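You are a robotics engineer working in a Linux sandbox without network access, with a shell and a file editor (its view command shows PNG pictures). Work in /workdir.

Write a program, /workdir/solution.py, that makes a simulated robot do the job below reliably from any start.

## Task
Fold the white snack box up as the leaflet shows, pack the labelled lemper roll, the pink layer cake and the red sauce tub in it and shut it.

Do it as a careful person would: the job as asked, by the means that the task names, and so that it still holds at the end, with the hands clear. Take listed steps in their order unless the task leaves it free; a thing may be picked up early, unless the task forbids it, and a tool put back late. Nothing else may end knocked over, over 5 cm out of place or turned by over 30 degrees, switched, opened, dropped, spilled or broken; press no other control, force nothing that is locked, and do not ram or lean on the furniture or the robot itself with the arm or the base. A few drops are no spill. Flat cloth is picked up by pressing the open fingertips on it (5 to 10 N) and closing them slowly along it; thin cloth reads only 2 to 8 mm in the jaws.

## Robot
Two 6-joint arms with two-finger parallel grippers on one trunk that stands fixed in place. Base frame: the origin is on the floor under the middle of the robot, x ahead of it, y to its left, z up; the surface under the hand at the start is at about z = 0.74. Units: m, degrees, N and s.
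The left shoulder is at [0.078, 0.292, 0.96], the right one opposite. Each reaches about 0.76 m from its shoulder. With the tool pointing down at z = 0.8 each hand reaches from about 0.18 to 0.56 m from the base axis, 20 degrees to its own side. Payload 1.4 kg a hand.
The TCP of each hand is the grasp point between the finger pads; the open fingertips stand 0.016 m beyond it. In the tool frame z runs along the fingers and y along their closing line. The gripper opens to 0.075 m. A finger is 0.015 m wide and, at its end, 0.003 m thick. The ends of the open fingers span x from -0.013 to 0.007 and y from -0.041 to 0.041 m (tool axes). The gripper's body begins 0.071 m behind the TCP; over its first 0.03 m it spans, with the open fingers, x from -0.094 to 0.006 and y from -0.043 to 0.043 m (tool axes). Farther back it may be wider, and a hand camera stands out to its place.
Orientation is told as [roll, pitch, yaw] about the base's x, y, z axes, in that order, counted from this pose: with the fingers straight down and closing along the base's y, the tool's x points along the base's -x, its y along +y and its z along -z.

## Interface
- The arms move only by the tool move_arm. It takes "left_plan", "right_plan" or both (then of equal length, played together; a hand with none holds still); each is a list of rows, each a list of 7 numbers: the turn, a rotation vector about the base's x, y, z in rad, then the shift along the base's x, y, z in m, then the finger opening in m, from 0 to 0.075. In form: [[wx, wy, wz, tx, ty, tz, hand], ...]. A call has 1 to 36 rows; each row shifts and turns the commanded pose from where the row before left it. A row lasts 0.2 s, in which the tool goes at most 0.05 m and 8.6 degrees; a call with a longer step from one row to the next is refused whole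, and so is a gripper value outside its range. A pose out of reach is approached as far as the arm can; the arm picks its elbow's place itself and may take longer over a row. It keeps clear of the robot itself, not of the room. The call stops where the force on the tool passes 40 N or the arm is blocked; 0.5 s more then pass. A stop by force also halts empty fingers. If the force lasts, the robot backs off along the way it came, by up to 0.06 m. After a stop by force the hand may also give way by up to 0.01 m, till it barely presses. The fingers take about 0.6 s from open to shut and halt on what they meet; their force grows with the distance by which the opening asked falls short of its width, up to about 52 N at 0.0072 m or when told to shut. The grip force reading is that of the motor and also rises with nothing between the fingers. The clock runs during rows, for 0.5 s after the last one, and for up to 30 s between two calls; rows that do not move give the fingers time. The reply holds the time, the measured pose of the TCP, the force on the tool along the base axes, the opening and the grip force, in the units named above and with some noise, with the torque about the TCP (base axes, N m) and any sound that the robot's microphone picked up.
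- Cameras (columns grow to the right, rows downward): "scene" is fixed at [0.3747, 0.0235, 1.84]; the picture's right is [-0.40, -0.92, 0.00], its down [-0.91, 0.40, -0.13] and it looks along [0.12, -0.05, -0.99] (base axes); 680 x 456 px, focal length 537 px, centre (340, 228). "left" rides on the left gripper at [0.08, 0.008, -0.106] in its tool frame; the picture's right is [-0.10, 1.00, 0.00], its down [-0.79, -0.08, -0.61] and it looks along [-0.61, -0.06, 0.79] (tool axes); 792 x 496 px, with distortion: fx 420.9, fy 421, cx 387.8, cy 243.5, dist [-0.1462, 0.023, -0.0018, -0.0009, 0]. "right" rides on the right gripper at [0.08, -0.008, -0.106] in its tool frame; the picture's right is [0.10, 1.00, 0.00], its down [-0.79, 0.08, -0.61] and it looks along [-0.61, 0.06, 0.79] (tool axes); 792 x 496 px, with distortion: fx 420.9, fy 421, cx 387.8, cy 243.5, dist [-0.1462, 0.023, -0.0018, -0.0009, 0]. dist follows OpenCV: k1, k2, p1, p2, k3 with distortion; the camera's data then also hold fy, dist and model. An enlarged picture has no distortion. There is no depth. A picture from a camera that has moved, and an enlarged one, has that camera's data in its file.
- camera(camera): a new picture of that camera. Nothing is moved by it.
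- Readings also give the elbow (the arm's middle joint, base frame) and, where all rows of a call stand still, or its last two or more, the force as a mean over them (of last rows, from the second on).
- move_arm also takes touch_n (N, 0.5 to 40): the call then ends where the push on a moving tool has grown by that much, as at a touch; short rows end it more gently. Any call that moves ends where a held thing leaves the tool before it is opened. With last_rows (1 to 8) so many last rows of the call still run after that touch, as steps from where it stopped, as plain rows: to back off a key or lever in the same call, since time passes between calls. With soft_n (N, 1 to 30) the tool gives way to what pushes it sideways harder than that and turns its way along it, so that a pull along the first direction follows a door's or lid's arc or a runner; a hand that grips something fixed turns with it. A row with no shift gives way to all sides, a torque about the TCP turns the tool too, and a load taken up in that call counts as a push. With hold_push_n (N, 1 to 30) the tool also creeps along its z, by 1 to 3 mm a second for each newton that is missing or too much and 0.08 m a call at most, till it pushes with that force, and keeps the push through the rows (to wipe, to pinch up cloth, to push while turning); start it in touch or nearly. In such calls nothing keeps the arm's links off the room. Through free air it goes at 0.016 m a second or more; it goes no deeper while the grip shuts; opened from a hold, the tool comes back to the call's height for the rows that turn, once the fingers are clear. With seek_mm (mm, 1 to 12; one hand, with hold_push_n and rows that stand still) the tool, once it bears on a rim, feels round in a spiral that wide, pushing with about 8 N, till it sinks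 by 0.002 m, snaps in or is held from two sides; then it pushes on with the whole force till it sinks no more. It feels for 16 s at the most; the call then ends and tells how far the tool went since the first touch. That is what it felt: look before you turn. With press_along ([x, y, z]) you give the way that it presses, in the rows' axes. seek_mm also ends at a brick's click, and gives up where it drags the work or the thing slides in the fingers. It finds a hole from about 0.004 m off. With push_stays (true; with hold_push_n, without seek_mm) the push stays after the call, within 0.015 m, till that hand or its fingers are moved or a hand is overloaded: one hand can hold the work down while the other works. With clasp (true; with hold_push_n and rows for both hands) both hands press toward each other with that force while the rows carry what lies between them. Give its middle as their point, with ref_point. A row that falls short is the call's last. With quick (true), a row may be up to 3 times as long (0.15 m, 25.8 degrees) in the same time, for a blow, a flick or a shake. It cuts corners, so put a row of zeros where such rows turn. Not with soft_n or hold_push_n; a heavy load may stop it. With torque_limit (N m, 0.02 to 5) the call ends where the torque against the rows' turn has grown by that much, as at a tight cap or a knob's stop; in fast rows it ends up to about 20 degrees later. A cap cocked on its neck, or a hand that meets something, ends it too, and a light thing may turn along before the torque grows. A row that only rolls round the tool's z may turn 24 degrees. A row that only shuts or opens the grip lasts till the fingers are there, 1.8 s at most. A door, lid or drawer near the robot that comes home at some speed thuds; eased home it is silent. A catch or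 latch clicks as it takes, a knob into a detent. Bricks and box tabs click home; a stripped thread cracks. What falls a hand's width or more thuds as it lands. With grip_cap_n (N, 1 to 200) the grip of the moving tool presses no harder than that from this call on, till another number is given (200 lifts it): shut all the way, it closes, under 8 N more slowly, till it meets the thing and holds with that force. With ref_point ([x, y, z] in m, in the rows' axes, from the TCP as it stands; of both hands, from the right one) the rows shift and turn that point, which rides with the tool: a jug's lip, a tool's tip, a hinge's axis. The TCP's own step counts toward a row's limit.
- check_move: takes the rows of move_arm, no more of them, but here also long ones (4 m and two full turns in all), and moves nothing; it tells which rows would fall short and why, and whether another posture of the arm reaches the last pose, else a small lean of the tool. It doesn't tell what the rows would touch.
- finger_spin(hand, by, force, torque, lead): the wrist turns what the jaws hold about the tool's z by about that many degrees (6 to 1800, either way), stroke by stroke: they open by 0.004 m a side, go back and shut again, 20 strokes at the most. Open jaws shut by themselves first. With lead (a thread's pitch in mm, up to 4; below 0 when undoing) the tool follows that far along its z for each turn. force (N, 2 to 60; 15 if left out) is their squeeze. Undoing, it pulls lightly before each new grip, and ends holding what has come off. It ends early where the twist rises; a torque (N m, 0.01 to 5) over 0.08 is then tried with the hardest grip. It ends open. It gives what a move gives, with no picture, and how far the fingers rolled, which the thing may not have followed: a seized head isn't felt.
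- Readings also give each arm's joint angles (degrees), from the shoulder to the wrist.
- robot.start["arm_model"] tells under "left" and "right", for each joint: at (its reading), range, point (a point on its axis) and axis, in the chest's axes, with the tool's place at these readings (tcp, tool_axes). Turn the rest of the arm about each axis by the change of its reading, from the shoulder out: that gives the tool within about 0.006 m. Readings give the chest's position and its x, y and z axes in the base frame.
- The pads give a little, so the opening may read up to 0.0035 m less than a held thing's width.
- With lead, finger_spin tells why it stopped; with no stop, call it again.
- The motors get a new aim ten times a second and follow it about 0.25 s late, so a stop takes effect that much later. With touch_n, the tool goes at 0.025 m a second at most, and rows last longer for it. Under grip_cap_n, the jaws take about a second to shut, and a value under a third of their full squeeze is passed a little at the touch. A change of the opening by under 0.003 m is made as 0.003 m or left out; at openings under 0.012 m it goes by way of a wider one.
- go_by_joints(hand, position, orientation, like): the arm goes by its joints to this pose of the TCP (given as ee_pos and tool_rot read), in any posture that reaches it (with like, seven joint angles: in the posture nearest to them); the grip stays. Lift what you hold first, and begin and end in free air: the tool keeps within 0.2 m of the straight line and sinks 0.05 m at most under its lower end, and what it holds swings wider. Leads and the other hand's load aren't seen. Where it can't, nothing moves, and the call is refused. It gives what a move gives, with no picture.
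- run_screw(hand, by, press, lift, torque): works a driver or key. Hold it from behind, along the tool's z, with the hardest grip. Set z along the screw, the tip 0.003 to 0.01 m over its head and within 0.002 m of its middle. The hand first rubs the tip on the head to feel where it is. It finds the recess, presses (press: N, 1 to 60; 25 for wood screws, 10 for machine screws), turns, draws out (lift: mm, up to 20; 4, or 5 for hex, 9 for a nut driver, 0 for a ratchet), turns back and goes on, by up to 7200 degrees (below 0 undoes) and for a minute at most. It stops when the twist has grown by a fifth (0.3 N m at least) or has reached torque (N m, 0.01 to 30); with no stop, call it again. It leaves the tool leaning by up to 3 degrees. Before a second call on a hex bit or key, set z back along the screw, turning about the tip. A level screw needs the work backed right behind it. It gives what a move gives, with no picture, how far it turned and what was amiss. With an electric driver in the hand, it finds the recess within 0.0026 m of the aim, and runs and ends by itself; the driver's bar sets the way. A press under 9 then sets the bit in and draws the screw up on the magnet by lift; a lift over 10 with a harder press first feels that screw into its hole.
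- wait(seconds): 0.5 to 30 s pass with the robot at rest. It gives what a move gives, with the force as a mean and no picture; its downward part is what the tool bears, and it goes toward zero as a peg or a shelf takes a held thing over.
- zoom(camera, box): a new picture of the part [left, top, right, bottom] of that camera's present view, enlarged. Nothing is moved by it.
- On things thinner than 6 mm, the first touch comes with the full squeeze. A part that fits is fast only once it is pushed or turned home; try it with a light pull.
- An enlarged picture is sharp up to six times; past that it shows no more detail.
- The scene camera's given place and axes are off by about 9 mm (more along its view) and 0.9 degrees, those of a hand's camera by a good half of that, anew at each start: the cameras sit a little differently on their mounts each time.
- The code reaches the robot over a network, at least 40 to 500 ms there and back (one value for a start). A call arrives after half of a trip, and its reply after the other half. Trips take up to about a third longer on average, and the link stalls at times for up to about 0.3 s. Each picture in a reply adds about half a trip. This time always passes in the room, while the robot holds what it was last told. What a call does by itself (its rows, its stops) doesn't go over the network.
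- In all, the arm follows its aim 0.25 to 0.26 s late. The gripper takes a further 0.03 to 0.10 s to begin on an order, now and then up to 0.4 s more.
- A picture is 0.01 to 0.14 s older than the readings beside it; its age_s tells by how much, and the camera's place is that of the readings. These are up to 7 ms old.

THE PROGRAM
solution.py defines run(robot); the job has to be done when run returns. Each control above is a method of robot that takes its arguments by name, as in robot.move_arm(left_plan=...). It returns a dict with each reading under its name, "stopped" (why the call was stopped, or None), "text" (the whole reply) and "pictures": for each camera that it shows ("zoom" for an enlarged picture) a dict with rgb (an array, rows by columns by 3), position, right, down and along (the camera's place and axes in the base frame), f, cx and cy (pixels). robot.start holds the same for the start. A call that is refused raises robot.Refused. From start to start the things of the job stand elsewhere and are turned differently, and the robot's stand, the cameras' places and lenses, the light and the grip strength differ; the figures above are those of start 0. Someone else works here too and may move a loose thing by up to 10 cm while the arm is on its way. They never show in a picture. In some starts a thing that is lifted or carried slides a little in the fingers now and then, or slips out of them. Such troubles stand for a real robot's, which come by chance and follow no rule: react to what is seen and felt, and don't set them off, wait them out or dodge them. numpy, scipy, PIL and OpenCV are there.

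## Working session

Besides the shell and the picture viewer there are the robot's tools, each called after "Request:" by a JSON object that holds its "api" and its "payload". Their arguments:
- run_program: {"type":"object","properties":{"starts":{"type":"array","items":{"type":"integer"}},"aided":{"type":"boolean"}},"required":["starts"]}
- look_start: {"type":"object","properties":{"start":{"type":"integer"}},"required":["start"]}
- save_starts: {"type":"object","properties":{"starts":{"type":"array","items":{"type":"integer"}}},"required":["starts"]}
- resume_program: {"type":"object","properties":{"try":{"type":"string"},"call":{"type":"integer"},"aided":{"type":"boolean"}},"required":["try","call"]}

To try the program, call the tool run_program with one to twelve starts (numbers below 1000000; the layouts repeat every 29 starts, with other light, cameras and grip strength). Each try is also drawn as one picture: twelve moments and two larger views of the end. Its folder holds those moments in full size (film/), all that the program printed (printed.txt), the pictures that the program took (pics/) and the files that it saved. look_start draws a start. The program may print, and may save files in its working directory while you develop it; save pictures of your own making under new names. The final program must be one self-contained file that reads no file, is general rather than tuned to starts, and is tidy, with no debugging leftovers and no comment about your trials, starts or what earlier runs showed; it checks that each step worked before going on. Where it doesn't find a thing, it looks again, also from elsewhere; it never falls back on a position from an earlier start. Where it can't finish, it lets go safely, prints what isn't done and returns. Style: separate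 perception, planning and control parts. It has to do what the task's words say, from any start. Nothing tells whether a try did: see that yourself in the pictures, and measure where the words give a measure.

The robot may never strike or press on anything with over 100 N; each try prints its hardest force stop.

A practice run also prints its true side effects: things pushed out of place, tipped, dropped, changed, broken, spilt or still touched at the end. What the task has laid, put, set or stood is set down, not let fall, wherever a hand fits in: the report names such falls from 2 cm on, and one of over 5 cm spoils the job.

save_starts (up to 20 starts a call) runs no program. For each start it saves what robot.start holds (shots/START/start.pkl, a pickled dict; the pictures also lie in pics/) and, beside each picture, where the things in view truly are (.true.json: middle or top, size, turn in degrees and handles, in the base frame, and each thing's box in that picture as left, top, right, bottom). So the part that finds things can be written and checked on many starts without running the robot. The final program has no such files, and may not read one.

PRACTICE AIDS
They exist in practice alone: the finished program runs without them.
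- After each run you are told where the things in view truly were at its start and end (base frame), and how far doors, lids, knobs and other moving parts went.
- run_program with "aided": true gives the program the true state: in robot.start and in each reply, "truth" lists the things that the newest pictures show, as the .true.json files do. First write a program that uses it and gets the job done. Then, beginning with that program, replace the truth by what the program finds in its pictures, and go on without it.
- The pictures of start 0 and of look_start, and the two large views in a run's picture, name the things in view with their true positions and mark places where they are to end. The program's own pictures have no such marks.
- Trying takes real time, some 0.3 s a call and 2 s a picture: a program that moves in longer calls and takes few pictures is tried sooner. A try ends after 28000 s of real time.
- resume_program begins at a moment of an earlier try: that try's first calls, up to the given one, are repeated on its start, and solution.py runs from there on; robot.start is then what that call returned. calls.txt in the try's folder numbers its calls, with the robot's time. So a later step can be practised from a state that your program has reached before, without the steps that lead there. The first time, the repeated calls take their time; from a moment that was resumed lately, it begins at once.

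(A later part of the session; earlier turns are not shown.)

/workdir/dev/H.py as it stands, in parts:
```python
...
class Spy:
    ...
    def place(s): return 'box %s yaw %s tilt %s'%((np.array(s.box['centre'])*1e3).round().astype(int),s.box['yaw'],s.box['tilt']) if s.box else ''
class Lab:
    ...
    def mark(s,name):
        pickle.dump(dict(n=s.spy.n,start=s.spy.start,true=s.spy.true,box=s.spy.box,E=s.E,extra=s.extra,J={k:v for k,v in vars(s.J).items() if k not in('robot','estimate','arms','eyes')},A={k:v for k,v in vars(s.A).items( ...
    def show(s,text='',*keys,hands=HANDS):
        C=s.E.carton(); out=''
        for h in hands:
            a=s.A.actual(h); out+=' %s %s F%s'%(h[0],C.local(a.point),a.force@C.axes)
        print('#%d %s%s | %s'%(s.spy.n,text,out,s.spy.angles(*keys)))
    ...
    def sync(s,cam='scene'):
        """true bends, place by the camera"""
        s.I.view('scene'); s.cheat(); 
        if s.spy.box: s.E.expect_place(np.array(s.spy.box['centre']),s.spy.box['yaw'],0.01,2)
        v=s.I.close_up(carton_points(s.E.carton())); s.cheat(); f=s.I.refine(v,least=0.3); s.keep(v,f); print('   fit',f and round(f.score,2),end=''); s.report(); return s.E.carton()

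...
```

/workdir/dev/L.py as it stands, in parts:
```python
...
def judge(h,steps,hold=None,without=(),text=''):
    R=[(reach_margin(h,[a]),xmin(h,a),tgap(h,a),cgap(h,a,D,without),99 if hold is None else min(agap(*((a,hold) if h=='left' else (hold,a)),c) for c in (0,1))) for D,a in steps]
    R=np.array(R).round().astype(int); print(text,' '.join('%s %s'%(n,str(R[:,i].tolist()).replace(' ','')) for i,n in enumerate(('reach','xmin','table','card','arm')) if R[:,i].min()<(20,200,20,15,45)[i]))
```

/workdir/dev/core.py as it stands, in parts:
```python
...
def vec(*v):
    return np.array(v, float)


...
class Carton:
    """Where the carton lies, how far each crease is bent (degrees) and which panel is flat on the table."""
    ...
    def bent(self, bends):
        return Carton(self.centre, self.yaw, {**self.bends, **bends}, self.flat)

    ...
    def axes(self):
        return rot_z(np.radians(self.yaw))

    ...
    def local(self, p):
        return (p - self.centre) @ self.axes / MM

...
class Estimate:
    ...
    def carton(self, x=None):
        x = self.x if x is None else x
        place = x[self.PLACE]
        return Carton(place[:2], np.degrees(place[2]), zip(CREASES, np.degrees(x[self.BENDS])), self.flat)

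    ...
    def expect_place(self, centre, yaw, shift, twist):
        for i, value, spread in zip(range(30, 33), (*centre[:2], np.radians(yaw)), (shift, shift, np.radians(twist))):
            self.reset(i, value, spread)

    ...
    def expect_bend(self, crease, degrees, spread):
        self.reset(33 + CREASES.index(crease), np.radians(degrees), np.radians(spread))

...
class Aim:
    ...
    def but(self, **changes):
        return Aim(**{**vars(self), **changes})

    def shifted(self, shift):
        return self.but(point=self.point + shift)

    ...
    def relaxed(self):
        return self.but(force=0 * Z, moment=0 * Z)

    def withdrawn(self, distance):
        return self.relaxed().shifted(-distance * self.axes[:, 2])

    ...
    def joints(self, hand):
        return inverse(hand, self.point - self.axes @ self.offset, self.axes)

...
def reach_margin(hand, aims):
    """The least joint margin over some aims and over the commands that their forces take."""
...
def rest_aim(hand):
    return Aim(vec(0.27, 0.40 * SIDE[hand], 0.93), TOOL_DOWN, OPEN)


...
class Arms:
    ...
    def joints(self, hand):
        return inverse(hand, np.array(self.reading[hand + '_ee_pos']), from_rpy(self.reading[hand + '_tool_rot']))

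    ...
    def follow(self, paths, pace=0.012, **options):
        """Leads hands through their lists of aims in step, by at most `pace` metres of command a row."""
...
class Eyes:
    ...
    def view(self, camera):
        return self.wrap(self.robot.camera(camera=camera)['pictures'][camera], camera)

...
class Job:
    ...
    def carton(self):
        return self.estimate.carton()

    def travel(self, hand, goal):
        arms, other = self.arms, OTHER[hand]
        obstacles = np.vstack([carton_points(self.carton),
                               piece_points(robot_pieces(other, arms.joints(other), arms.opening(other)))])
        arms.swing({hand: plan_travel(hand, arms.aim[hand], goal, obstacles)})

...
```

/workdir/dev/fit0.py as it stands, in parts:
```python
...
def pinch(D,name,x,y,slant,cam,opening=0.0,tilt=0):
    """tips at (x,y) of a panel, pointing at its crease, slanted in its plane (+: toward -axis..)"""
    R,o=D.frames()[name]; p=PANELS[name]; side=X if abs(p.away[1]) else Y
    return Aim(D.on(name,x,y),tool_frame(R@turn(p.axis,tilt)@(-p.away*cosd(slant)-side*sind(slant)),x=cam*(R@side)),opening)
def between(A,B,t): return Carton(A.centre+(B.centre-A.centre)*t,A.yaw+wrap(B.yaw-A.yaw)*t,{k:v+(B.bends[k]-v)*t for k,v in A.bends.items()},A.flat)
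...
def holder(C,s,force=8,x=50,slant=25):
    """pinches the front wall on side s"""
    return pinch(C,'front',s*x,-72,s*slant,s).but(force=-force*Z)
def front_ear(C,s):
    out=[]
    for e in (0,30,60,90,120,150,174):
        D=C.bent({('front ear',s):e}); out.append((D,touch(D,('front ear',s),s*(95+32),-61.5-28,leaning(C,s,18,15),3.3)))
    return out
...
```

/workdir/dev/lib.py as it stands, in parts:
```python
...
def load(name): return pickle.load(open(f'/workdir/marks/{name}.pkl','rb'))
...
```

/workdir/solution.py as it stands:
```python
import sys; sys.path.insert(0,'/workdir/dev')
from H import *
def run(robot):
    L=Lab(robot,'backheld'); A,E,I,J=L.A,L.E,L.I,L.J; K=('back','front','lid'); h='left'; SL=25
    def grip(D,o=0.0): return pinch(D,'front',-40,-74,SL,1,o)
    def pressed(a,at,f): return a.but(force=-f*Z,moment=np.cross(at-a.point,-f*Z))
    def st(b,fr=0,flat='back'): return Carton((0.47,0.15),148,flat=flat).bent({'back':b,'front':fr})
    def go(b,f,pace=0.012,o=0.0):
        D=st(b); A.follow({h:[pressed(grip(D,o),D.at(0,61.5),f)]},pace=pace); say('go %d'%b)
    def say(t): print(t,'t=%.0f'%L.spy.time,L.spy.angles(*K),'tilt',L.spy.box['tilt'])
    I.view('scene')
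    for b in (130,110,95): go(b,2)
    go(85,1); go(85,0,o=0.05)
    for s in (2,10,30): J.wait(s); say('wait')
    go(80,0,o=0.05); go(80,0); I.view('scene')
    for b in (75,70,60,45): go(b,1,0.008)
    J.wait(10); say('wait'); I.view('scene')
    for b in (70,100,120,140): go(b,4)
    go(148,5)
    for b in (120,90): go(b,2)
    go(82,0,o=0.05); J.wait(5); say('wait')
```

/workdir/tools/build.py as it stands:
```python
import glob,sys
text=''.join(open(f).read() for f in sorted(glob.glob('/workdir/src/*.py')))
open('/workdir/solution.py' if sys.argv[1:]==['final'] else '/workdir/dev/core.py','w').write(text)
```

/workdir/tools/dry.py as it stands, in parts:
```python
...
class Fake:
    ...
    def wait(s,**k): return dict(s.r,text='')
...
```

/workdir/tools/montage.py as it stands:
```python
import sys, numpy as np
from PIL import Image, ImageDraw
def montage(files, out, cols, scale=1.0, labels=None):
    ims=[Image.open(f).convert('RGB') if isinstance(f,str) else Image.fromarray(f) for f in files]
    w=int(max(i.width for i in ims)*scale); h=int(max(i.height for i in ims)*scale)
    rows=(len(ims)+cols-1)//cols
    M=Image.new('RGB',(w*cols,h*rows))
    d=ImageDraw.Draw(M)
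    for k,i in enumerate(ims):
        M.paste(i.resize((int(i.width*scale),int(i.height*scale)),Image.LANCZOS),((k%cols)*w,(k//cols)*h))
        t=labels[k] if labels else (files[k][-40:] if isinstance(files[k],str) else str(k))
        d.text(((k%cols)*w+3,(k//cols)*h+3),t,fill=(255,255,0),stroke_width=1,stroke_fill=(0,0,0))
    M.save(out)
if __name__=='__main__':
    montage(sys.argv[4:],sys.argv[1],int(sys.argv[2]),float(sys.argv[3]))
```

```bash
cd /workdir; cat dev/fit0.py dev/H.py dev/L.py; cat runs/038_start28/solution.py; cat /tmp/t1.py
```

```text
def draw_fit(view, f, hidden=None, scale=1):
    im = cv2.resize(view.rgb, None, fx=scale, fy=scale, interpolation=cv2.INTER_CUBIC).copy()
    if hidden is not None:
        cs,_=cv2.findContours(hidden.astype(np.uint8),cv2.RETR_LIST,cv2.CHAIN_APPROX_NONE)
        cv2.drawContours(im,[c*scale for c in cs],-1,(0,160,255),1)
    if f is not None:
        for p, g in zip(f.pixels, f.found):
            cv2.circle(im, tuple((((p + 0.5) * scale - 0.5) * 16).round().astype(int)), 20, (0, 220, 0) if g > 0.4 else (255, 0, 0), -1, cv2.LINE_AA, 4)
    return im
def view_of(pic,cam,r):
    return View(pic,cam,{h:inverse(h,np.array(r[h+'_ee_pos']),from_rpy(r[h+'_tool_rot'])) for h in HANDS},{h:r[h+'_opening'] for h in HANDS})
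def pinch(D,name,x,y,slant,cam,opening=0.0,tilt=0):
    """tips at (x,y) of a panel, pointing at its crease, slanted in its plane (+: toward -axis..)"""
    R,o=D.frames()[name]; p=PANELS[name]; side=X if abs(p.away[1]) else Y
    return Aim(D.on(name,x,y),tool_frame(R@turn(p.axis,tilt)@(-p.away*cosd(slant)-side*sind(slant)),x=cam*(R@side)),opening)
def between(A,B,t): return Carton(A.centre+(B.centre-A.centre)*t,A.yaw+wrap(B.yaw-A.yaw)*t,{k:v+(B.bends[k]-v)*t for k,v in A.bends.items()},A.flat)
def leaning(C,s,inward,forward,roll=0):
    """tool axes in the carton's frame: pointing toward the middle from side s, and toward the lid; camera to the front"""
    z=C.axes@unit(vec(-s*np.tan(np.radians(inward)),np.tan(np.radians(forward)),-1))
    return tool_frame(z,x=C.axes@vec(s*sind(roll),-cosd(roll),0))
def finger_points(opening):
    P=FINGER[0]; pts=np.vstack([P[i]+(P[j]-P[i])*np.linspace(0,1,38)[:,None] for i,j in ((0,4),(2,5),(1,6),(3,7))])+vec(0,opening/MM/2,0)
    return np.vstack([pts,pts*vec(1,-1,1)])*MM
def touch(C,name,x,y,axes,force,opening=0.0,offset=TIP):
    """fingers against a panel's outer face near its point (x,y), pushing"""
    R,t=C.frames()[name]; a=Aim(C.on(name,x,y,0),axes,opening,offset,force=force*R[:,2])
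    P=((finger_points(opening)-offset)@axes.T+a.point-t)@R/MM
    hull=PANELS[name].hull.astype(np.float32); near=[p[2] for p in P if cv2.pointPolygonTest(hull,(float(p[0]),float(p[1])),False)>=0]
    return a.shifted(-max(near+[0])*MM*R[:,2])
def holder(C,s,force=8,x=50,slant=25):
    """pinches the front wall on side s"""
    return pinch(C,'front',s*x,-72,s*slant,s).but(force=-force*Z)
def front_ear(C,s):
    out=[]
    for e in (0,30,60,90,120,150,174):
        D=C.bent({('front ear',s):e}); out.append((D,touch(D,('front ear',s),s*(95+32),-61.5-28,leaning(C,s,18,15),3.3)))
    return out
def back_ear(C,s):
    out=[]
    for e,i,f,b in ((0,48,-5,80),(30,48,0,88),(60,46,10,90),(90,40,22,88),(120,30,33,82),(150,22,40,76),(174,20,42,72)):
        D=C.bent({('back ear',s):e,'back':b}); out.append((D,touch(D,('back ear',s),s*(95+36),61.5+22,leaning(C,s,i,f),2.8)))
    return out
def side_wall(C,s):
    out=[]; C=C.bent({(n,k):90 for n in ('front ear','back ear') for k in (1,-1)})
    for o,psi,i,f,r,op,F in ((12,0,48,10,38,0,2.2),(35,0,45,10,40,0,2.2),(62,0,35,15,42,0,2.0),(90,0,25,18,42,0,2.0),(90,30,15,20,44,0,5),(90,60,8,20,45,30,5),(90,90,0,20,46,62,5),(90,120,0,20,46,58,5),(90,150,0,20,44,36,5),(90,175,0,20,42,12,4)):
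        D=C.bent({('outer',s):o,('rim',s):psi/2,('inner',s):psi/2}); ax=leaning(C,s,i,f); op*=MM
        off=pad(op,-s*np.sign(ax[:,1]@C.axes[:,0]))
        out.append((D,touch(D,('inner',s),s*(170+r),5,ax,F,op,off) if psi<100 else Aim(D.on(('inner',s),s*(170+r),5,0),ax,op,off)))
    return out
"""harness for experiments on the simulator"""
import pickle,sys,time
from core import *
import core
from PIL import Image
np.set_printoptions(precision=1,suppress=True,linewidth=200)
exec(open('/workdir/dev/fit0.py').read())
SHORT={'front wall':'front','back wall':'back','lid':'lid','tuck flap':'flap'}
for w,s in (('right',1),('left',-1)):
    for a,b in (('front ear',)*2,('back ear',)*2,('outer wall','outer'),('wall top','rim'),('inner wall','inner'),('lid wing','wing')): SHORT[w+' '+a]=(b,s)
def tag(k): return k if isinstance(k,str) else ''.join(w[0] for w in k[0].split())+'+-'[k[1]<0]
class Spy:
    def __init__(s,robot,n=0,start=None,true=None,box=None):
        s.r=robot; s.n=n; s.start=robot.start if start is None else start; s.true=true or {}; s.box=box; s.things={}; s.Refused=robot.Refused; s.log=[]; s.take(robot.start)
    def take(s,r):
        s.seen=set()
        for t in r.get('truth',()):
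            if 'now' in t: s.true[SHORT[t['name'][16:]]]=t['now']; s.seen.add(SHORT[t['name'][16:]])
            elif t['name']=='white snack box': s.box=t
            else: s.things[t['name']]=t
    def __getattr__(s,name):
        def call(**k):
            s.n+=1; r=getattr(s.r,name)(**k); s.take(r)
            if 'left_ee_pos' in r:
                s.time=r['time_s']
                for l in r['text'].split('\n'):
                    if not l.startswith(('left_','right_','chest','time','left joints','right joints')): print('  NOTE',s.n,l[:200])
            return r
        return call
    def angles(s,*keys): return ' '.join('%s=%.1f%s'%(tag(k),s.true[k],'' if k in s.seen else '?') for k in (keys or CREASES) if k in s.true and (keys or abs(s.true[k])>0.7))
    def place(s): return 'box %s yaw %s tilt %s'%((np.array(s.box['centre'])*1e3).round().astype(int),s.box['yaw'],s.box['tilt']) if s.box else ''
class Lab:
    def __init__(s,robot,mark=None):
        if mark:
            m=pickle.load(open(f'/workdir/marks/{mark}.pkl','rb')); s.spy=Spy(robot,m['n'],m['start'],m['true'],m['box']); s.E=m['E']; vars(s.E).setdefault('flat','base'); s.extra=m['extra']
            s.J=Job(s.spy); s.A=s.J.arms; s.I=s.J.eyes; s.J.estimate=s.A.estimate=s.I.estimate=s.E; vars(s.A).update(m['A']); vars(s.J).update(m.get('J',{}))
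        else:
            s.spy=Spy(robot); s.J=Job(s.spy); s.E=s.J.estimate; s.A=s.J.arms; s.I=s.J.eyes; s.extra={}
        s.k=0
    def mark(s,name):
        pickle.dump(dict(n=s.spy.n,start=s.spy.start,true=s.spy.true,box=s.spy.box,E=s.E,extra=s.extra,J={k:v for k,v in vars(s.J).items() if k not in('robot','estimate','arms','eyes')},A={k:v for k,v in vars(s.A).items() if k not in('robot','estimate')}),open(f'/workdir/marks/{name}.pkl','wb')); print('MARK',name,s.spy.n)
    def show(s,text='',*keys,hands=HANDS):
        C=s.E.carton(); out=''
        for h in hands:
            a=s.A.actual(h); out+=' %s %s F%s'%(h[0],C.local(a.point),a.force@C.axes)
        print('#%d %s%s | %s'%(s.spy.n,text,out,s.spy.angles(*keys)))
    def cheat(s,spread=0.7):
        for k,v in s.spy.true.items(): s.E.expect_bend(k,v,spread)
    def keep(s,view,fit=None):
        s.k+=1; Image.fromarray(draw_fit(view,fit,s.E.robot_cover(view))).save('fit%02d.png'%s.k)
    def report(s):
        C=s.E.carton(); print('   est',(C.centre[:2]*1e3),round(C.yaw,1),s.spy.place(),'|',' '.join('%s=%.1f'%(tag(k),v) for k,v in C.bends.items() if abs(v)>0.7))
    def sync(s,cam='scene'):
        """true bends, place by the camera"""
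        s.I.view('scene'); s.cheat(); 
        if s.spy.box: s.E.expect_place(np.array(s.spy.box['centre']),s.spy.box['yaw'],0.01,2)
        v=s.I.close_up(carton_points(s.E.carton())); s.cheat(); f=s.I.refine(v,least=0.3); s.keep(v,f); print('   fit',f and round(f.score,2),end=''); s.report(); return s.E.carton()

def frame(C,head,lean,roll):
    d=lambda a:C.axes@vec(cosd(a),sind(a),0)
    z=pointing(d(head),lean); R=turn(np.cross(-Z,z)/max(np.linalg.norm(np.cross(-Z,z)),1e-9),lean)
    return tool_frame(z,x=R@d(roll))
"""offline: everything in src plus helpers"""
import glob,json,pickle,sys,time,subprocess
from PIL import Image
subprocess.run([sys.executable,'/workdir/tools/build.py'])
from core import *
exec(open('/workdir/dev/fit0.py').read())
sys.path.insert(0,'/workdir/tools')
from montage import montage
np.set_printoptions(precision=3,suppress=True,linewidth=200)
def load_pic(f):
    p=json.load(open(f.replace('.png','.json'))); p['rgb']=np.array(Image.open(f).convert('RGB')); return p
def sketch(carton,aims,looks=((0,0,-1),(1,0,0),(0,1,0)),centre=None,scale=700,size=(440,400),extra=()):
    """orthographic views; looks are in the carton's frame"""
    ims=[]; c=carton.at(0,0,90) if centre is None else centre
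    shapes=[(np.column_stack([PANELS[n].hull,np.full(len(PANELS[n].hull),1.5)])*MM@R.T+t,(235,225,180)) for n,(R,t) in carton.frames().items()]
    for h,a in aims.items():
        if a.joints(h) is not None: shapes+=[(p,(120,160,255) if h=='left' else (255,140,120)) for p in robot_pieces(h,a.joints(h),a.opening)]
    shapes+=[(p,(100,220,100)) for p in extra]
    for d in looks:
        d=carton.axes@unit(d); r=carton.axes[:,0] if abs(d[2])>0.95 else unit(np.cross(d,Z)); dn=np.cross(d,r); im=np.full((size[1],size[0],3),255,np.uint8)
        for pts,col in sorted(shapes,key=lambda s:-(s[0].mean(0)@d)):
            hull=cv2.convexHull((np.column_stack([(pts-c)@r,(pts-c)@dn])*scale+np.array(size)/2).round().astype(np.int32))
            o=im.copy(); cv2.fillConvexPoly(o,hull,col); im=cv2.addWeighted(o,0.55,im,0.45,0); cv2.polylines(im,[hull],True,(40,40,40),1,cv2.LINE_AA)
        ims.append(im)
    return ims
def pcs(h,a,cmd=False):
    q=a.joints(h)
    if q is None: return None
    if cmd: q=q+a.torques(h,q)*(1/JOINT_STIFFNESS+JOINT_GIVE)
    return robot_pieces(h,q,a.opening)
def cgap(h,a,C,without=(),fingers=True):
    p=pcs(h,a)
    return -99 if p is None else gap(p if fingers else p[2:],carton_points(C,without))*1e3
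def tgap(h,a):
    p=pcs(h,a)
    return -99 if p is None else (np.vstack(p[2:])[:,2].min()-TABLE)*1e3
def agap(l,r,cmd=False):
    a,b=pcs('left',l,cmd),pcs('right',r,cmd)
    return -99 if a is None or b is None else gap(a,piece_points(b),0.12)*1e3
def xmin(h,a,cmd=True):
    p=pcs(h,a,cmd)
    if p is None: return -99
    P=np.vstack(p[:-2]); P=P[P[:,2]<1.03]
    return P[:,0].min()*1e3
def frame(C,head,lean,roll):
    """head: lean heading (deg, box frame); roll: heading (box frame) of the tool x axis"""
    d=lambda a:C.axes@vec(cosd(a),sind(a),0)
    z=pointing(d(head),lean); R=turn(np.cross(-Z,z)/max(np.linalg.norm(np.cross(-Z,z)),1e-9),lean)
    return tool_frame(z,x=R@d(roll))
def search_hold(h,C,pt,force,cartons,others,opening=0.0,leans=(0,12,24,36),without=('base',),top=6,heads=range(0,360,30),rolls=range(0,360,30)):
    P=np.vstack([carton_points(c,without) for c in cartons]); O=np.vstack([piece_points(pcs(OTHER[h],a)) for a in others]) if others else np.zeros((0,3)); out=[]
    for lean in leans:
        for head in (heads if lean else [0]):
            for roll in rolls:
                a=Aim(C.at(*pt),frame(C,head,lean,roll),opening,force=force)
                m=reach_margin(h,[a,a.withdrawn(0.04)])
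                if m<4: continue
                p=pcs(h,a); g=gap(p,P)*1e3; o=gap(p,O,0.08)*1e3; t=tgap(h,a); xm=xmin(h,a)
                out.append((min(m/12,g/15,o/50,t/20,(xm-175)/25),head,lean,roll,round(m),round(g),round(o),round(t),round(xm)))
    out.sort(key=lambda r:(-min(r[0],1),r[2],-r[0]))
    for r in out[:top]: print('  score %.2f head %d lean %d roll %d | margin %d card %d arm %d table %d xmin %d'%r)
    return out
def judge(h,steps,hold=None,without=(),text=''):
    R=[(reach_margin(h,[a]),xmin(h,a),tgap(h,a),cgap(h,a,D,without),99 if hold is None else min(agap(*((a,hold) if h=='left' else (hold,a)),c) for c in (0,1))) for D,a in steps]
    R=np.array(R).round().astype(int); print(text,' '.join('%s %s'%(n,str(R[:,i].tolist()).replace(' ','')) for i,n in enumerate(('reach','xmin','table','card','arm')) if R[:,i].min()<(20,200,20,15,45)[i]))
import sys; sys.path.insert(0,'/workdir/dev')
from H import *
def run(robot):
    L=Lab(robot,'frontedge'); A,E,I,J=L.A,L.E,L.I,L.J; C=E.carton(); ex,ey=C.axes[:,0],C.axes[:,1]; K=('back','front','lid'); h='left'
    hold=A.aim['right'].but(force=-20*Z); f=edge_finger(ey,15,ex); aims=[]
    for t in (0,7,14,22,30,38,46,54,62):
        D=C.lying_on('back').bent({'back':t}); R,o=D.frames()['base']
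        aims.append(f.but(point=D.on('front',35,-126,0),force=R@vec(0,np.interp(t,(30,60),(9,7)),np.interp(t,(0,14,30,60),(0,2.2,2.3,1.9)))))
    J.stroke(h,aims,hold); L.show('lift',*K,hands=[h]); J.wait(2)
    J.stroke(h,[A.aim[h].relaxed(),A.aim[h].relaxed().shifted(-0.09*ey)],hold,pace=0.02); L.show('off',*K,hands=[h])
    D=C.lying_on('back'); SL=25
    def around(t): return pinch(D.bent({'back':t}),'front',-40,-92,SL,1,0.05,max(45-t,0))
    A.follow({h:[around(22).withdrawn(0.06)]},pace=0.03); v=I.view(h); E.flat='back'; t0=I.measure_bend(v,'back',0,45) or 22; L.keep(v); L.report(); I.view('scene'); L.show('seen',*K,hands=[h])
    D=E.carton(); A.follow({h:[around(t0).withdrawn(0.04),around(t0)]})
    def grip(D,o=0.0): return pinch(D,'front',-40,-74,SL,1,o)
    A.follow({h:[grip(D.bent({'back':45}),0.012)]}); A.follow({h:[A.aim[h].but(opening=0.0)]},grip_cap_n=25); L.show('pinched',*K,hands=[h]); print(A.opening(h))
    J.let_up('right'); J.travel('right',rest_aim('right')); I.view('scene'); L.mark('frontpinched2')
    def pressed(a,at,f): return a.but(force=-f*Z,moment=np.cross(at-a.point,-f*Z))
    def st(x,y,yaw,b,fr=0,flat='back'): return Carton((x,y),yaw,flat=flat).bent({'back':b,'front':fr})
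    def way(a,b,n,f,at=61.5): return [pressed(grip(D),D.at(0,at),f) for D in [between(a,b,t) for t in np.linspace(0,1,n+1)[1:]]]
    S=[st(*D.centre[:2],D.yaw,45),st(0.45,0.05,160,62),st(0.45,0.05,160,100),st(0.47,0.15,148,60),st(0.47,0.15,148,148)]
    for a,b,n,f in ((S[0],S[1],1,1),(S[1],S[2],3,4),(S[2],S[3],1,1),(S[3],S[4],6,5)):
        for aim in way(a,b,n,f): A.follow({h:[aim]},pace=0.02); L.show('fold',*K,hands=[h]); print('     ',L.spy.place())
    J.wait(30); L.show('held',*K,hands=[h]); L.mark('backheld')
    S2=[st(0.46,0.1,155,85),st(0.44,0.03,160,45),st(0.44,0.03,160,0,45,'base'),st(0.44,0.03,160,0,118,'base'),st(0.44,0.03,160,0,90,'base')]
    A.follow({h:way(S[4],S2[0],3,0.5)+way(S2[0],S2[1],2,0)},pace=0.03); I.view('scene'); L.show('back',*K,hands=[h])
    A.follow({h:way(S2[2],S2[2],1,4,40)+way(S2[2],S2[3],4,3,40)},pace=0.02); I.view('scene'); L.show('front',*K,hands=[h]); J.wait(10)
    A.follow({h:way(S2[3],S2[4],2,2,0)},pace=0.02); I.view('scene'); L.show('front',*K,hands=[h]); L.mark('wallsup')
import sys; sys.path.insert(0,'/workdir/dev')
from L import *
for p in ((0.42,0,270),(0.45,0,270),(0.44,0.0,290),(0.44,0.0,250),(0.44,0.06,270)):
    C=Carton(p[:2],p[2]).bent({'front':90,'back':79}); H=holder(C,-1); print(p)
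    judge('left',[(C,H),(C,H.withdrawn(0.07))],None,('front','base'),' hold')
    judge('right',front_ear(C,1),H,(('front ear',1),'front'),' fe')
    judge('right',back_ear(C,1),H,(('back ear',1),),' be')
    judge('right',side_wall(C,1),H,(('inner',1),('outer',1),('rim',1),('front ear',1),('back ear',1)),' sw')
C=Carton((0.44,0),270).bent({'front':90,'back':79}); H=holder(C,-1)
ims=[]
for D,a in (back_ear(C,1)[0],back_ear(C,1)[-1],side_wall(C,1)[7]): ims+=sketch(D,{'left':H,'right':a},size=(400,330),scale=600)
Image.fromarray(np.vstack([np.hstack(ims[i:i+3]) for i in (0,3,6)])).save('view/a.png')
```

```bash
cd /workdir; ls view start0/pics runs/038_start28 runs/038_start28/film; cat tools/dry.py; cat runs/025_start28/solution.py; cat runs/033_start28/solution.py | head -30
```

```text
runs/038_start28:
calls.txt
film
film.png
fit01.png
pics
printed.txt
solution.py

runs/038_start28/film:
00_44s.png
01_50s.png
02_64s.png
03_69s.png
04_74s.png
05_80s.png
06_88s.png
07_126s.png
08_130s.png
09_135s.png
10_147s.png
11_147s.png

start0/pics:
000_left.json
000_left.png
000_right.json
000_right.png
000_scene.json
000_scene.png

view:
a.png
b.png
calib.pkl
rect.png
"""dry run of solution.py: a robot that only follows its commands; reports reach / body / arm clashes"""
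import sys,pickle,re,os,subprocess,runpy
subprocess.run([sys.executable,'/workdir/tools/build.py']); sys.path.insert(0,'/workdir/dev')
import H; from H import *
src=open('/workdir/solution.py').read(); m=re.search(r"Lab\(robot,'(\w+)'",src)
class Fake:
    class Refused(Exception): pass
    def __init__(s):
        if m:
            k=pickle.load(open(f'/workdir/marks/{m.group(1)}.pkl','rb')); s.first=k['start']; s.start=dict(k['A']['reading']); s.pose={h:forward(h,k['A']['command'][h]) for h in HANDS}
        else:
            s.first=s.start=pickle.load(open('/workdir/shots/%s/start.pkl'%(sys.argv[1:] or [28])[0],'rb')); s.pose={h:(np.array(s.start[h+'_ee_pos']),from_rpy(s.start[h+'_tool_rot'])) for h in HANDS}
        s.r={k:v for k,v in s.start.items() if k!='truth'}; s.start.pop('truth',None); s.n=0; s.rows=0
    def move_arm(s,**k):
        s.n+=1; worst=[9,9]; n=max(len(k.get(h+'_plan',())) for h in HANDS); s.rows+=n
        for i in range(n):
            for h in HANDS:
                if h+'_plan' in k:
                    r=np.array(k[h+'_plan'][i]); assert np.linalg.norm(r[3:6])<0.05 and np.linalg.norm(r[:3])<np.radians(8.6) and 0<=r[6]<=0.075,(h,r)
                    s.pose[h]=(s.pose[h][0]+r[3:6],exp_rot(r[:3])@s.pose[h][1]); s.r[h+'_opening']=max(r[6],0.0024)
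            if i%2==0 or i==n-1:
                P={h:robot_pieces(h,inverse(h,*s.pose[h]),s.r[h+'_opening']) for h in HANDS}
                V=np.vstack([p for h in HANDS for p in P[h][:10]]); worst[0]=min(worst[0],V[V[:,2]<1.03][:,0].min()); worst[1]=min(worst[1],gap(P['left'],piece_points(P['right']),0.03))
        if worst[0]<0.18 or worst[1]<0.015:
            import traceback; ln=[f.lineno for f in traceback.extract_stack() if f.filename.endswith('solution.py')]
            print('!! line',ln,'xmin %.0f arms %.0f'%(worst[0]*1e3,worst[1]*1e3),file=sys.stderr)
        for h in HANDS: s.r[h+'_ee_pos']=s.pose[h][0]; s.r[h+'_tool_rot']=to_rpy(s.pose[h][1])
        s.r.update(stopped=None,text=''); return dict(s.r)
    def wait(s,**k): return dict(s.r,text='')
    def camera(s,camera): return {'pictures':s.first['pictures']}
    def zoom(s,**k): return {'pictures':{'zoom':s.first['pictures']['scene']}}
H.Lab.mark=lambda s,n:None; H.Lab.keep=lambda *a:None; H.Lab.sync=lambda s:s.E.carton(); Eyes.refine=lambda *a,**k:None
os.chdir('/tmp'); f=Fake(); so=sys.stdout
if 'v' not in sys.argv: sys.stdout=open('/dev/null','w')
runpy.run_path('/workdir/solution.py')['run'](f); print('dry ok',f.n,'calls',f.rows,'rows',file=so)
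import sys; sys.path.insert(0,'/workdir/dev')
from H import *
def rest(h): return Aim(vec(0.27,0.40*SIDE[h],0.93),TOOL_DOWN,OPEN)
def survey(h,C):
    s=SIDE[h]; out=[]
    for dx,dy,z,head,lean,roll in ((-0.09,0.04,0.12,X,0,0),(-0.02,0.10,0.09,-s*Y,20,-60),(-0.05,0.02,0.07,X,25,20),(-0.04,-0.02,0.08,-s*Y,15,-10),(0.0,0.12,0.10,-s*Y,5,-100)):
        out.append(Aim(C.centre+vec(dx,dy*s,z),tool_frame(pointing(head,lean),x=turn(Z,roll*s)@-X),OPEN))
    return out
def run(robot):
    L=Lab(robot); A,E,I=L.A,L.E,L.I
    print([round(E.learn_mount(I.wrap(robot.start['pictures'][h],h)),2) for h in HANDS])
    A.swing({h:[rest(h)] for h in HANDS})
    v=I.view('scene'); c,yaw,sc=find_blank(v,E.robot_cover(v)); E.expect_place(c,yaw,0.05,10)
    f=I.refine(v,((8,(4,3,2)),(4,(1.3,1,1)))); print(f.score); L.report()
    v=I.close_up(carton_points(E.carton())); f=I.refine(v); print(f.score); L.report(); L.keep(v,f)
    for h in HANDS:
        for i,a in enumerate(survey(h,E.carton())):
            if reach_margin(h,[a])<5: print('skip',i); continue
            A.swing({h:[a]}); v=I.view(h); f=I.refine(v,WIDE_SEARCH); L.keep(v,f)
            print(h,i,f and (round(f.score,2),round(f.weight.sum())),np.degrees(E.x[E.OFFSETS[h]]),E.x[E.MOUNT[h]][:3]*1e3)
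        A.swing({h:[rest(h)]})
    I.view('scene'); L.report(); print(E.x[E.MOUNT['scene']]*1e3)
    L.mark('cal28')
import sys; sys.path.insert(0,'/workdir/dev')
from H import *
def run(robot):
    L=Lab(robot,'cal28'); A,E,I,J=L.A,L.E,L.I,L.J; C=E.carton(); ex,ey=C.axes[:,0],C.axes[:,1]; K=('back','front','lid')
    hold=Aim(C.at(30,88,3),tool_frame(pointing(-ey,20),y=-ex),OPEN,force=-16*Z)
    J.hold_down('right',hold)
    h='left'; f=edge_finger(ey,15,ex)
    def lift(C):
        aims=[]
        for t in (0,7,14,22,30,38,45):
            D=C.lying_on('back').bent({'back':t}); R,o=D.frames()['base']
            aims.append(f.but(point=D.on('front',35,-126,0),force=R@vec(0,9,np.interp(t,(0,14,30,45),(0,2.2,2.2,1.5)))))
        return aims
    J.travel(h,lift(C)[0].relaxed().shifted(0.02*Z-0.007*ey)); v=I.view(h); ft=I.refine(v); L.keep(v,ft); I.view('scene'); L.report(); C=E.carton()
    aims=lift(C)
    J.feel_for_edge(h,aims[0],ey); L.show('edge',*K,hands=[h]); L.mark('frontedge')
    for part in (aims[:3],aims[3:5],aims[5:]): J.stroke(h,part,hold); L.show('lift',*K,hands=[h])
    J.stroke(h,[A.aim[h].relaxed(),A.aim[h].relaxed().shifted(-0.07*ey-0.0*Z)],hold,pace=0.02); L.show('off',*K,hands=[h])
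    L.mark('tilted'); t0=L.spy.true['back']
    def grip(D,opening,r=22,tilt=0):
        R,o=D.frames()['front']
        return Aim(D.on('front',45,-61.5-r),tool_frame(R@turn(X,-tilt)@vec(-sind(20),cosd(20),0),x=D.axes[:,0]),opening)
    D=C.lying_on('back')
    first=grip(D.bent({'back':t0}),OPEN,30,45-t0)
    A.follow({h:[first.withdrawn(0.05)]},pace=0.03); v=I.view(h); E.flat='back'; E.expect_bend('back',20,8); ft=I.refine(v,WIDE_SEARCH); L.keep(v,ft); L.report(); I.view('scene')
    A.follow({h:[first]}); L.show('around',*K,hands=[h])
    A.follow({h:[grip(D.bent({'back':45}),0.012)]}); L.show('up',*K,hands=[h])
    A.follow({h:[A.aim[h].but(opening=0.0)]},grip_cap_n=25); L.show('pinched',*K,hands=[h]); print(A.opening(h),A.reading['left_grip_force'])
    J.let_up('right'); J.travel('right',rest_aim('right')); I.view('scene'); L.show('free',*K,hands=[h]); L.mark('frontpinched'); E.flat='base'
    G=Carton((0.44,0.02),162)
```

View /workdir/start0/pics/000_scene.png

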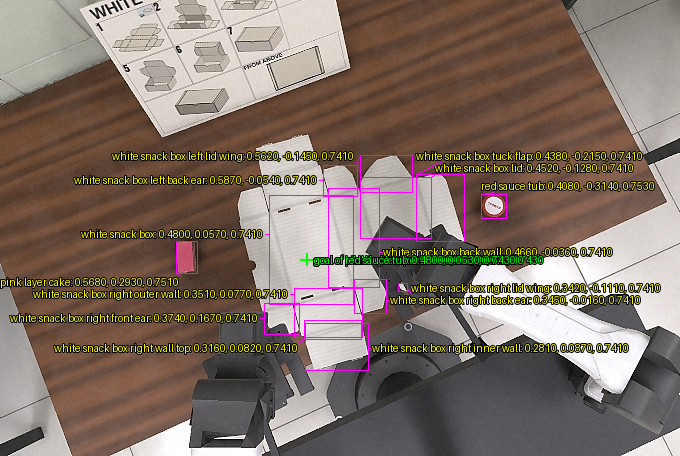

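```bash
cd /workdir; cat > /tmp/t2.py <<'E'
import sys; sys.path.insert(0,'/workdir/dev')
from L import *
for p in ((0.43,0,220),(0.43,0,232),(0.43,0.04,232),(0.43,-0.04,232),(0.43,-0.04,240),(0.45,-0.06,240),(0.45,0.06,240)):
    C=Carton(p[:2],p[2]).bent({'front':90,'back':70}); G=pinch(C,'front',-40,-74,25,1); print(p, reach_margin('left',[G]),np.degrees(G.joints('left')).round())
    for x,sl in ((65,30),(75,35)):
        H=holder(C,1,x=x,slant=sl)
        judge('right',[(C,H),(C,H.withdrawn(0.07).but(opening=0.04))],G,('front','base'),' hold')
m=pickle.load(open('marks/wallsup.pkl','rb')); print([ (t['name'],t.get('centre')) for t in m['start']['truth'] if 'now' not in t])
E
python3 /tmp/t2.py
```

```text
(0.43, 0, 220) 42.102233396225046 [ 37.  43.  95.  36. 114.  76.]
 hold xmin [176,169] card [0,20] arm [-22,-4]
 hold xmin [161,153] card [0,20] arm [-10,-4]
(0.43, 0, 232) 26.97354332109303 [ 39.  44.  93.  43. 115.  91.]
 hold xmin [198,197] card [0,20] arm [-21,-4]
 hold xmin [185,184] card [0,20] arm [-10,-4]
(0.43, 0.04, 232) 32.00974763692607 [ 34.  40. 102.  37. 115.  86.]
 hold xmin [199,197] card [0,20] arm [-22,-4]
 hold xmin [186,184] card [0,20] arm [-10,-4]
(0.43, -0.04, 232) 22.512675712656318 [ 43.  50.  82.  50. 115.  95.]
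 hold xmin [197,197] card [0,20] arm [-22,-4]
 hold xmin [184,184] card [0,20] arm [-12,-4]
(0.43, -0.04, 240) 12.531828744024521 [ 44.  51.  80.  56. 114. 105.]
 hold card [0,20] arm [-22,-4]
 hold card [0,20] arm [-13,-4]
(0.45, -0.06, 240) 12.471541879734477 [ 44.  58.  67.  62. 114. 106.]
 hold card [0,20] arm [-20,-4]
 hold card [0,20] arm [-11,-4]
(0.45, 0.06, 240) 26.249935416328327 [ 32.  41.  99.  41. 115.  92.]
 hold card [0,20] arm [-22,-4]
 hold card [0,20] arm [-10,-4]
[('white snack box', [0.458, -0.008, 0.741]), ('labelled lemper roll', [0.538, 0.311, 0.757]), ('white snack box inside', None), ('pink layer cake', [0.326, 0.187, 0.751]), ('red sauce tub', [0.518, -0.384, 0.753])]
```

```bash
cd /workdir; cat >> dev/fit0.py <<'E'
def react(hold,aims,share=0.8):
    out=[]
    for a in aims:
        f=-share*a.force*vec(1,1,0); out.append(hold.but(force=hold.force+f,moment=hold.moment+np.cross((a.point-hold.point)*vec(1,1,0),f)))
    return out
E
cat > solution.py <<'E'
import sys; sys.path.insert(0,'/workdir/dev')
from H import *
def run(robot):
    L=Lab(robot,'wallsup'); A,E,I,J=L.A,L.E,L.I,L.J; K=('back','front','lid'); E.flat='base'
    def grip(D,o=0.0): return pinch(D,'front',-40,-74,25,1,o)
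    a=Carton((0.44,0.03),160).bent({'front':90}); b=Carton((0.44,0.05),243).bent({'front':90})
    A.follow({'left':[grip(between(a,b,t)).but(force=-0.5*Z) for t in np.linspace(0,1,7)[1:]]},pace=0.02); I.view('scene'); L.show('carried',*K,hands=['left']); print(L.spy.place())
    g=grip(b.bent({'front':76}))
    A.follow({'left':[g,g.but(opening=0.03)]}); A.follow({'left':[g.but(opening=0.03).withdrawn(0.11)]},pace=0.03); J.travel('left',rest_aim('left'))
    C=L.sync(); L.mark('turned243')
    H=holder(C,1,0,65,30)
    J.travel('right',H.but(opening=0.04).withdrawn(0.09)); A.follow({'right':[H.but(opening=0.04)]},pace=0.02); A.follow({'right':[H]},grip_cap_n=25); I.view('scene'); L.show('pinched',*K,hands=['right']); print(L.spy.place())
    G=Carton((0.43,0),270).bent({'front':90})
    A.follow({'right':[holder(between(C,G,t),1,0.5,65,30) for t in (0.33,0.66,1)]+[holder(G,1,8,65,30)]},pace=0.015); C=L.sync(); L.show('poseA',*K,hands=['right']); L.mark('poseA')
    H=A.aim['right']; S=[a for _,a in front_ear(C,-1)]; k=('front ear',-1)
    s0=S[0].relaxed().shifted(0.012*C.axes[:,1]*-1)
    J.travel('left',s0.withdrawn(0.06)); A.follow({'left':[s0]}); I.view('left'); I.view('scene')
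    for a in S:
        A.follow({'left':[a],'right':react(H,[a])}); L.show('ear',k,*K); print('    ',C.local(a.point),L.spy.place())
    J.wait(3); L.show('ear',k,*K)
    a=S[-1].relaxed(); A.follow({'left':[a,a.shifted(0.01*C.axes[:,1]),a.shifted(0.01*C.axes[:,1]).withdrawn(0.08)],'right':[H]}); I.view('scene'); L.show('off',k,*K); print(L.spy.place())
E
python3 tools/dry.py
```

```text
Traceback (most recent call last):
  File "/workdir/tools/dry.py", line 35, in <module>
    runpy.run_path('/workdir/solution.py')['run'](f); print('dry ok',f.n,'calls',f.rows,'rows',file=so)
    ~~~~~~~~~~~~~~~~~~~~~~~~~~~~~~~~~~~~~~~~~~~~~^^^
  File "/workdir/solution.py", line 12, in run
    J.travel('right',H.but(opening=0.04).withdrawn(0.09)); A.follow({'right':[H.but(opening=0.04)]},pace=0.02); A.follow({'right':[H]},grip_cap_n=25); I.view('scene'); L.show('pinched',*K,hands=['right']); print(L.spy.place())
    ~~~~~~~~^^^^^^^^^^^^^^^^^^^^^^^^^^^^^^^^^^^^^^^^^^^^^
  File "/workdir/dev/core.py", line 1031, in travel
    arms.swing({hand: plan_travel(hand, arms.aim[hand], goal, obstacles)})
                      ~~~~~~~~~~~^^^^^^^^^^^^^^^^^^^^^^^^^^^^^^^^^^^^^^^
  File "/workdir/dev/core.py", line 813, in plan_travel
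    best = max(best, (clearance(way + [goal]), way + [goal]), key=lambda pair: pair[0])
                      ~~~~~~~~~^^^^^^^^^^^^^^
  File "/workdir/dev/core.py", line 798, in clearance
    ends = [room(hand, q, opening, obstacles) for q in (joints[0], joints[-1])]
            ~~~~^^^^^^^^^^^^^^^^^^^^^^^^^^^^^
  File "/workdir/dev/core.py", line 784, in room
    pieces = robot_pieces(hand, q, opening)
  File "/workdir/dev/core.py", line 304, in robot_pieces
    p, R = forward(hand, q)
           ~~~~~~~^^^^^^^^^
  File "/workdir/dev/core.py", line 109, in forward
    return arm_links(hand, q)[:2]
           ~~~~~~~~~^^^^^^^^^
  File "/workdir/dev/core.py", line 96, in arm_links
    R1 = rot_z(-s * q[0])
                    ~^^^
TypeError: 'NoneType' object is not subscriptable
```

```bash
cd /workdir; python3 - <<'E'
import re
s=open('dev/H.py').read()
s=s.replace("def sync(s,cam='scene'):","def expect(s,C):\n        s.E.flat=C.flat; s.E.expect_place(C.centre,C.yaw,0.01,2)\n        for k,v in C.bends.items(): s.E.expect_bend(k,v,2)\n        return C\n    def sync(s,C=None):")
open('dev/H.py','w').write(s)
s=open('tools/dry.py').read()
s=s.replace("H.Lab.sync=lambda s:s.E.carton()","H.Lab.sync=lambda s,C=None:s.E.carton() if C is None else s.expect(C)")
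open('tools/dry.py','w').write(s)
s=open('solution.py').read()
s=s.replace("C=L.sync(); L.mark('turned243')","C=L.sync(b.bent({'front':70,'back':67})); L.mark('turned243')").replace("C=L.sync(); L.show('poseA'","C=L.sync(G.bent({'back':67})); L.show('poseA'")
open('solution.py','w').write(s)
E
python3 tools/dry.py
```

```text
dry ok 18 calls 109 rows!! line [12] xmin 177 arms 30
!! line [17] xmin 180 arms 30
```

Request:
{"api": "resume_program", "payload": {"try": "runs/038_start28", "call": 63, "aided": true}}

```text
start 28: the program ran to its end; ended at 190 s after 28 calls; force stops 0; side effects: sb box front is still touched; picture: runs/040_start28/film.png
truly, at the start (base frame, m): white snack box middle [0.458, -0.008, 0.741], turned 179.0 degrees; labelled lemper roll middle [0.538, 0.311, 0.757], turned -80.0 degrees; white snack box inside top [0.458, -0.012, 0.743], turned 179.0 degrees; pink layer cake middle [0.326, 0.187, 0.751], turned 53.0 degrees; red sauce tub middle [0.518, -0.384, 0.753], turned -85.0 degrees; white snack box right lid wing middle [0.343, -0.192, 0.741], turned to 0.0 degrees (shut 90.0, open 0.0); white snack box right back ear middle [0.334, -0.097, 0.741], turned to 0.0 degrees (shut 90.0, open 0.0); white snack box lid middle [0.454, -0.194, 0.741], turned to -0.0 degrees (shut 90.0, open 0.0); white snack box back wall middle [0.456, -0.102, 0.741], turned to -0.0 degrees (shut 90.0, open 0.0); white snack box tuck flap middle [0.452, -0.283, 0.741], turned to -0.0 degrees (shut 90.0, open 0.0); white snack box right front ear middle [0.338, 0.088, 0.741], turned to -0.0 degrees (shut 90.0, open 0.0); white snack box right outer wall middle [0.327, -0.005, 0.741], turned to 0.0 degrees (shut 90.0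, open 0.0); white snack box right wall top middle [0.292, -0.004, 0.741], turned to 0.0 degrees (shut 90.0, open 0.0); white snack box right inner wall middle [0.256, -0.003, 0.741], turned to 0.0 degrees (shut 90.0, open 0.0); white snack box left lid wing middle [0.565, -0.197, 0.741], turned to 0.0 degrees (shut 90.0, open 0.0); white snack box front wall middle [0.461, 0.086, 0.741], turned to 0.0 degrees (shut 90.0, open 0.0)
truly, at the end (base frame, m): white snack box middle [0.432, -0.002, 0.741], turned -90.0 degrees; labelled lemper roll middle [0.538, 0.311, 0.757], turned -80.0 degrees; white snack box inside top [0.436, -0.003, 0.743], turned -90.0 degrees; pink layer cake middle [0.327, 0.188, 0.751], turned 55.0 degrees; red sauce tub middle [0.518, -0.384, 0.753], turned -85.0 degrees; white snack box right front ear middle [0.37, -0.124, 0.773], turned to 1.3 degrees (shut 90.0, open 0.0); white snack box front wall middle [0.37, -0.002, 0.774], turned to 88.8 degrees (shut 90.0, open 0.0); white snack box left front ear middle [0.398, 0.088, 0.773], turned to 100.1 degrees (shut 90.0, open 0.0); white snack box right outer wall middle [0.431, -0.133, 0.742], turned to 0.2 degrees (shut 90.0, open 0.0); white snack box right wall top middle [0.431, -0.169, 0.742], turned to -0.1 degrees (shut 90.0, open 0.0); white snack box left outer wall middle [0.433, 0.129, 0.742], turned to 0.2 degrees (shut 90.0, open 0.0); white snack box right inner wall middle [0.431, -0.205, 0.742], turned to -0.1 degrees (shut 90.0, open 0.0); white snack box right back ear middle [0.505, -0.125, 0.77], turned to -1.4 degrees (shut 90.0, open 0.0); white snack box left wall top middle [0.434, 0.164, 0.742], turned to 0.0 degrees (shut 90.0, open 0.0); white snack box back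 wall middle [0.506, -0.003, 0.772], turned to 67.3 degrees (shut 90.0, open 0.0); white snack box left back ear middle [0.506, 0.119, 0.771], turned to 1.3 degrees (shut 90.0, open 0.0)
truly, parts that move: white snack box right lid wing turns from 90 (shut) to 0 (open) degrees: 0 at the start, 0 to 0.2 on the way, 0.2 at the end; white snack box right back ear turns from 90 (shut) to 0 (open) degrees: 0 at the start, -1.5 to 0 on the way, -1.4 at the end; white snack box lid turns from 90 (shut) to 0 (open) degrees: -0 at the start, -0 to 8.7 on the way, -0 at the end; white snack box back wall turns from 90 (shut) to 0 (open) degrees: -0 at the start, -0 to 138.4 on the way, 67.3 at the end; white snack box tuck flap turns from 90 (shut) to 0 (open) degrees: -0 at the start, -0 to 1.2 on the way, 1.2 at the end; white snack box right front ear turns from 90 (shut) to 0 (open) degrees: -0 at the start, -0 to 1.4 on the way, 1.3 at the end; white snack box right outer wall turns from 90 (shut) to 0 (open) degrees: 0 at the start, -0.9 to 0.2 on the way, 0.2 at the end; white snack box right wall top turns from 90 (shut) to 0 (open) degrees: 0 at the start, -0.1 to 0 on the way, -0.1 at the end
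#65 carried l [  51.6 -114.2   16.7] F[ 0.6 -0.2 -1.2] | back=66.9 front=88.2 lid=0.3
box [445  45 745] yaw -118.0 tilt 2
   fit 0.8   est [444.9  48.4] -117.7 box [445  45 741] yaw -118.0 tilt 0 | front=68.3 back=66.9 flap=1.2 fe+=1.4 be+=-1.6 be-=1.4 w-=1.0
MARK turned243 70
#74 pinched r [ 65.3 -65.8  12.4] F[-0.5  0.4 -1.1] | back=67.0 front=67.6 lid=0.3
box [445  45 742] yaw -118.0 tilt 0
   fit 0.84   est [434.1   0.2] -90.5 box [433  -3 742] yaw -91.0 tilt 0 | front=88.2 back=67.4 flap=1.2 fe+=1.3 be+=-1.6 be-=1.2 w-=1.1
#77 poseA r [ 64.5 -60.   12.9] F[ 0.2 -0.6 -7.4] | back=67.3 front=88.2 lid=-0.0
MARK poseA 77
#82 ear l [-123.8  -67.1   34.7] F[ 0.1  2.  -0.6] r [ 62.9 -61.6  13.2] F[-0.5 -3.1 -8.1] | fe-=24.0 back=67.3? front=88.1 lid=-0.0?
     [-127.   -81.1   28.9] box [433  -3 742] yaw -91.0 tilt 0
#83 ear l [-119.9  -46.2   38.6] F[ 0.7  1.9 -1.2] r [ 63.1 -61.6  13.4] F[-1.8 -2.7 -8.2] | fe-=50.6 back=67.3? front=88.1 lid=-0.0?
     [-129.7  -58.5   29.6] box [433  -3 741] yaw -91.0 tilt 0
#84 ear l [-106.4  -31.9   38.9] F[ 1.7  1.4 -1.5] r [ 62.9 -61.5  13. ] F[-2.4 -1.7 -7.7] | fe-=75.5 back=67.3? front=88.4 lid=-0.0?
     [-117.6  -38.5   30.2] box [434  -3 741] yaw -91.0 tilt 0
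#85 ear l [-88.6 -29.9  37.9] F[ 2.1  0.5 -1.9] r [ 63.1 -62.2  12.5] F[-2.3 -0.3 -7.3] | fe-=109.0 back=67.3? front=88.6 lid=-0.0?
     [-99.6 -30.4  30.5] box [434  -3 742] yaw -91.0 tilt 0
#86 ear l [-79.  -33.2  36.8] F[ 2.  -0.5 -2.3] r [ 63.4 -62.4  12.5] F[-1.6  1.1 -7.3] | fe-=131.9 back=67.3 front=88.9 lid=-0.0?
     [-88.6 -29.1  30.5] box [434  -3 741] yaw -91.0 tilt 0
#87 ear l [-70.3 -42.3  34.3] F[ 1.6 -1.  -2.8] r [ 65.3 -61.4  12.2] F[-0.7  2.  -7.3] | fe-=167.9 back=67.3? front=89.0 lid=-0.0?
     [-75.6 -32.1  30.4] box [434  -3 741] yaw -91.0 tilt 0
#88 ear l [-67.1 -42.5  33. ] F[ 1.8 -2.1 -2.8] r [ 65.3 -61.4  12.2] F[ 0.5  2.3 -7.2] | fe-=172.0 back=67.3 front=88.9 lid=-0.0?
     [-65.1 -40.9  30.2] box [433  -3 742] yaw -91.0 tilt 0
#89 ear l [-67.1 -42.6  32.8] F[ 1.7 -2.1 -2.7] r [ 65.2 -61.4  12.3] F[ 0.4  2.3 -7.3] | fe-=172.0 back=67.3 front=88.9 lid=-0.0?
#91 off l [-87.2 -50.3 103. ] F[-0.4 -0.1  0.9] r [ 64.2 -60.5  12.8] F[ 0.3 -0.4 -7.5] | fe-=100.1 back=67.3 front=88.8 lid=-0.0?
box [432  -2 741] yaw -90.0 tilt 0
```

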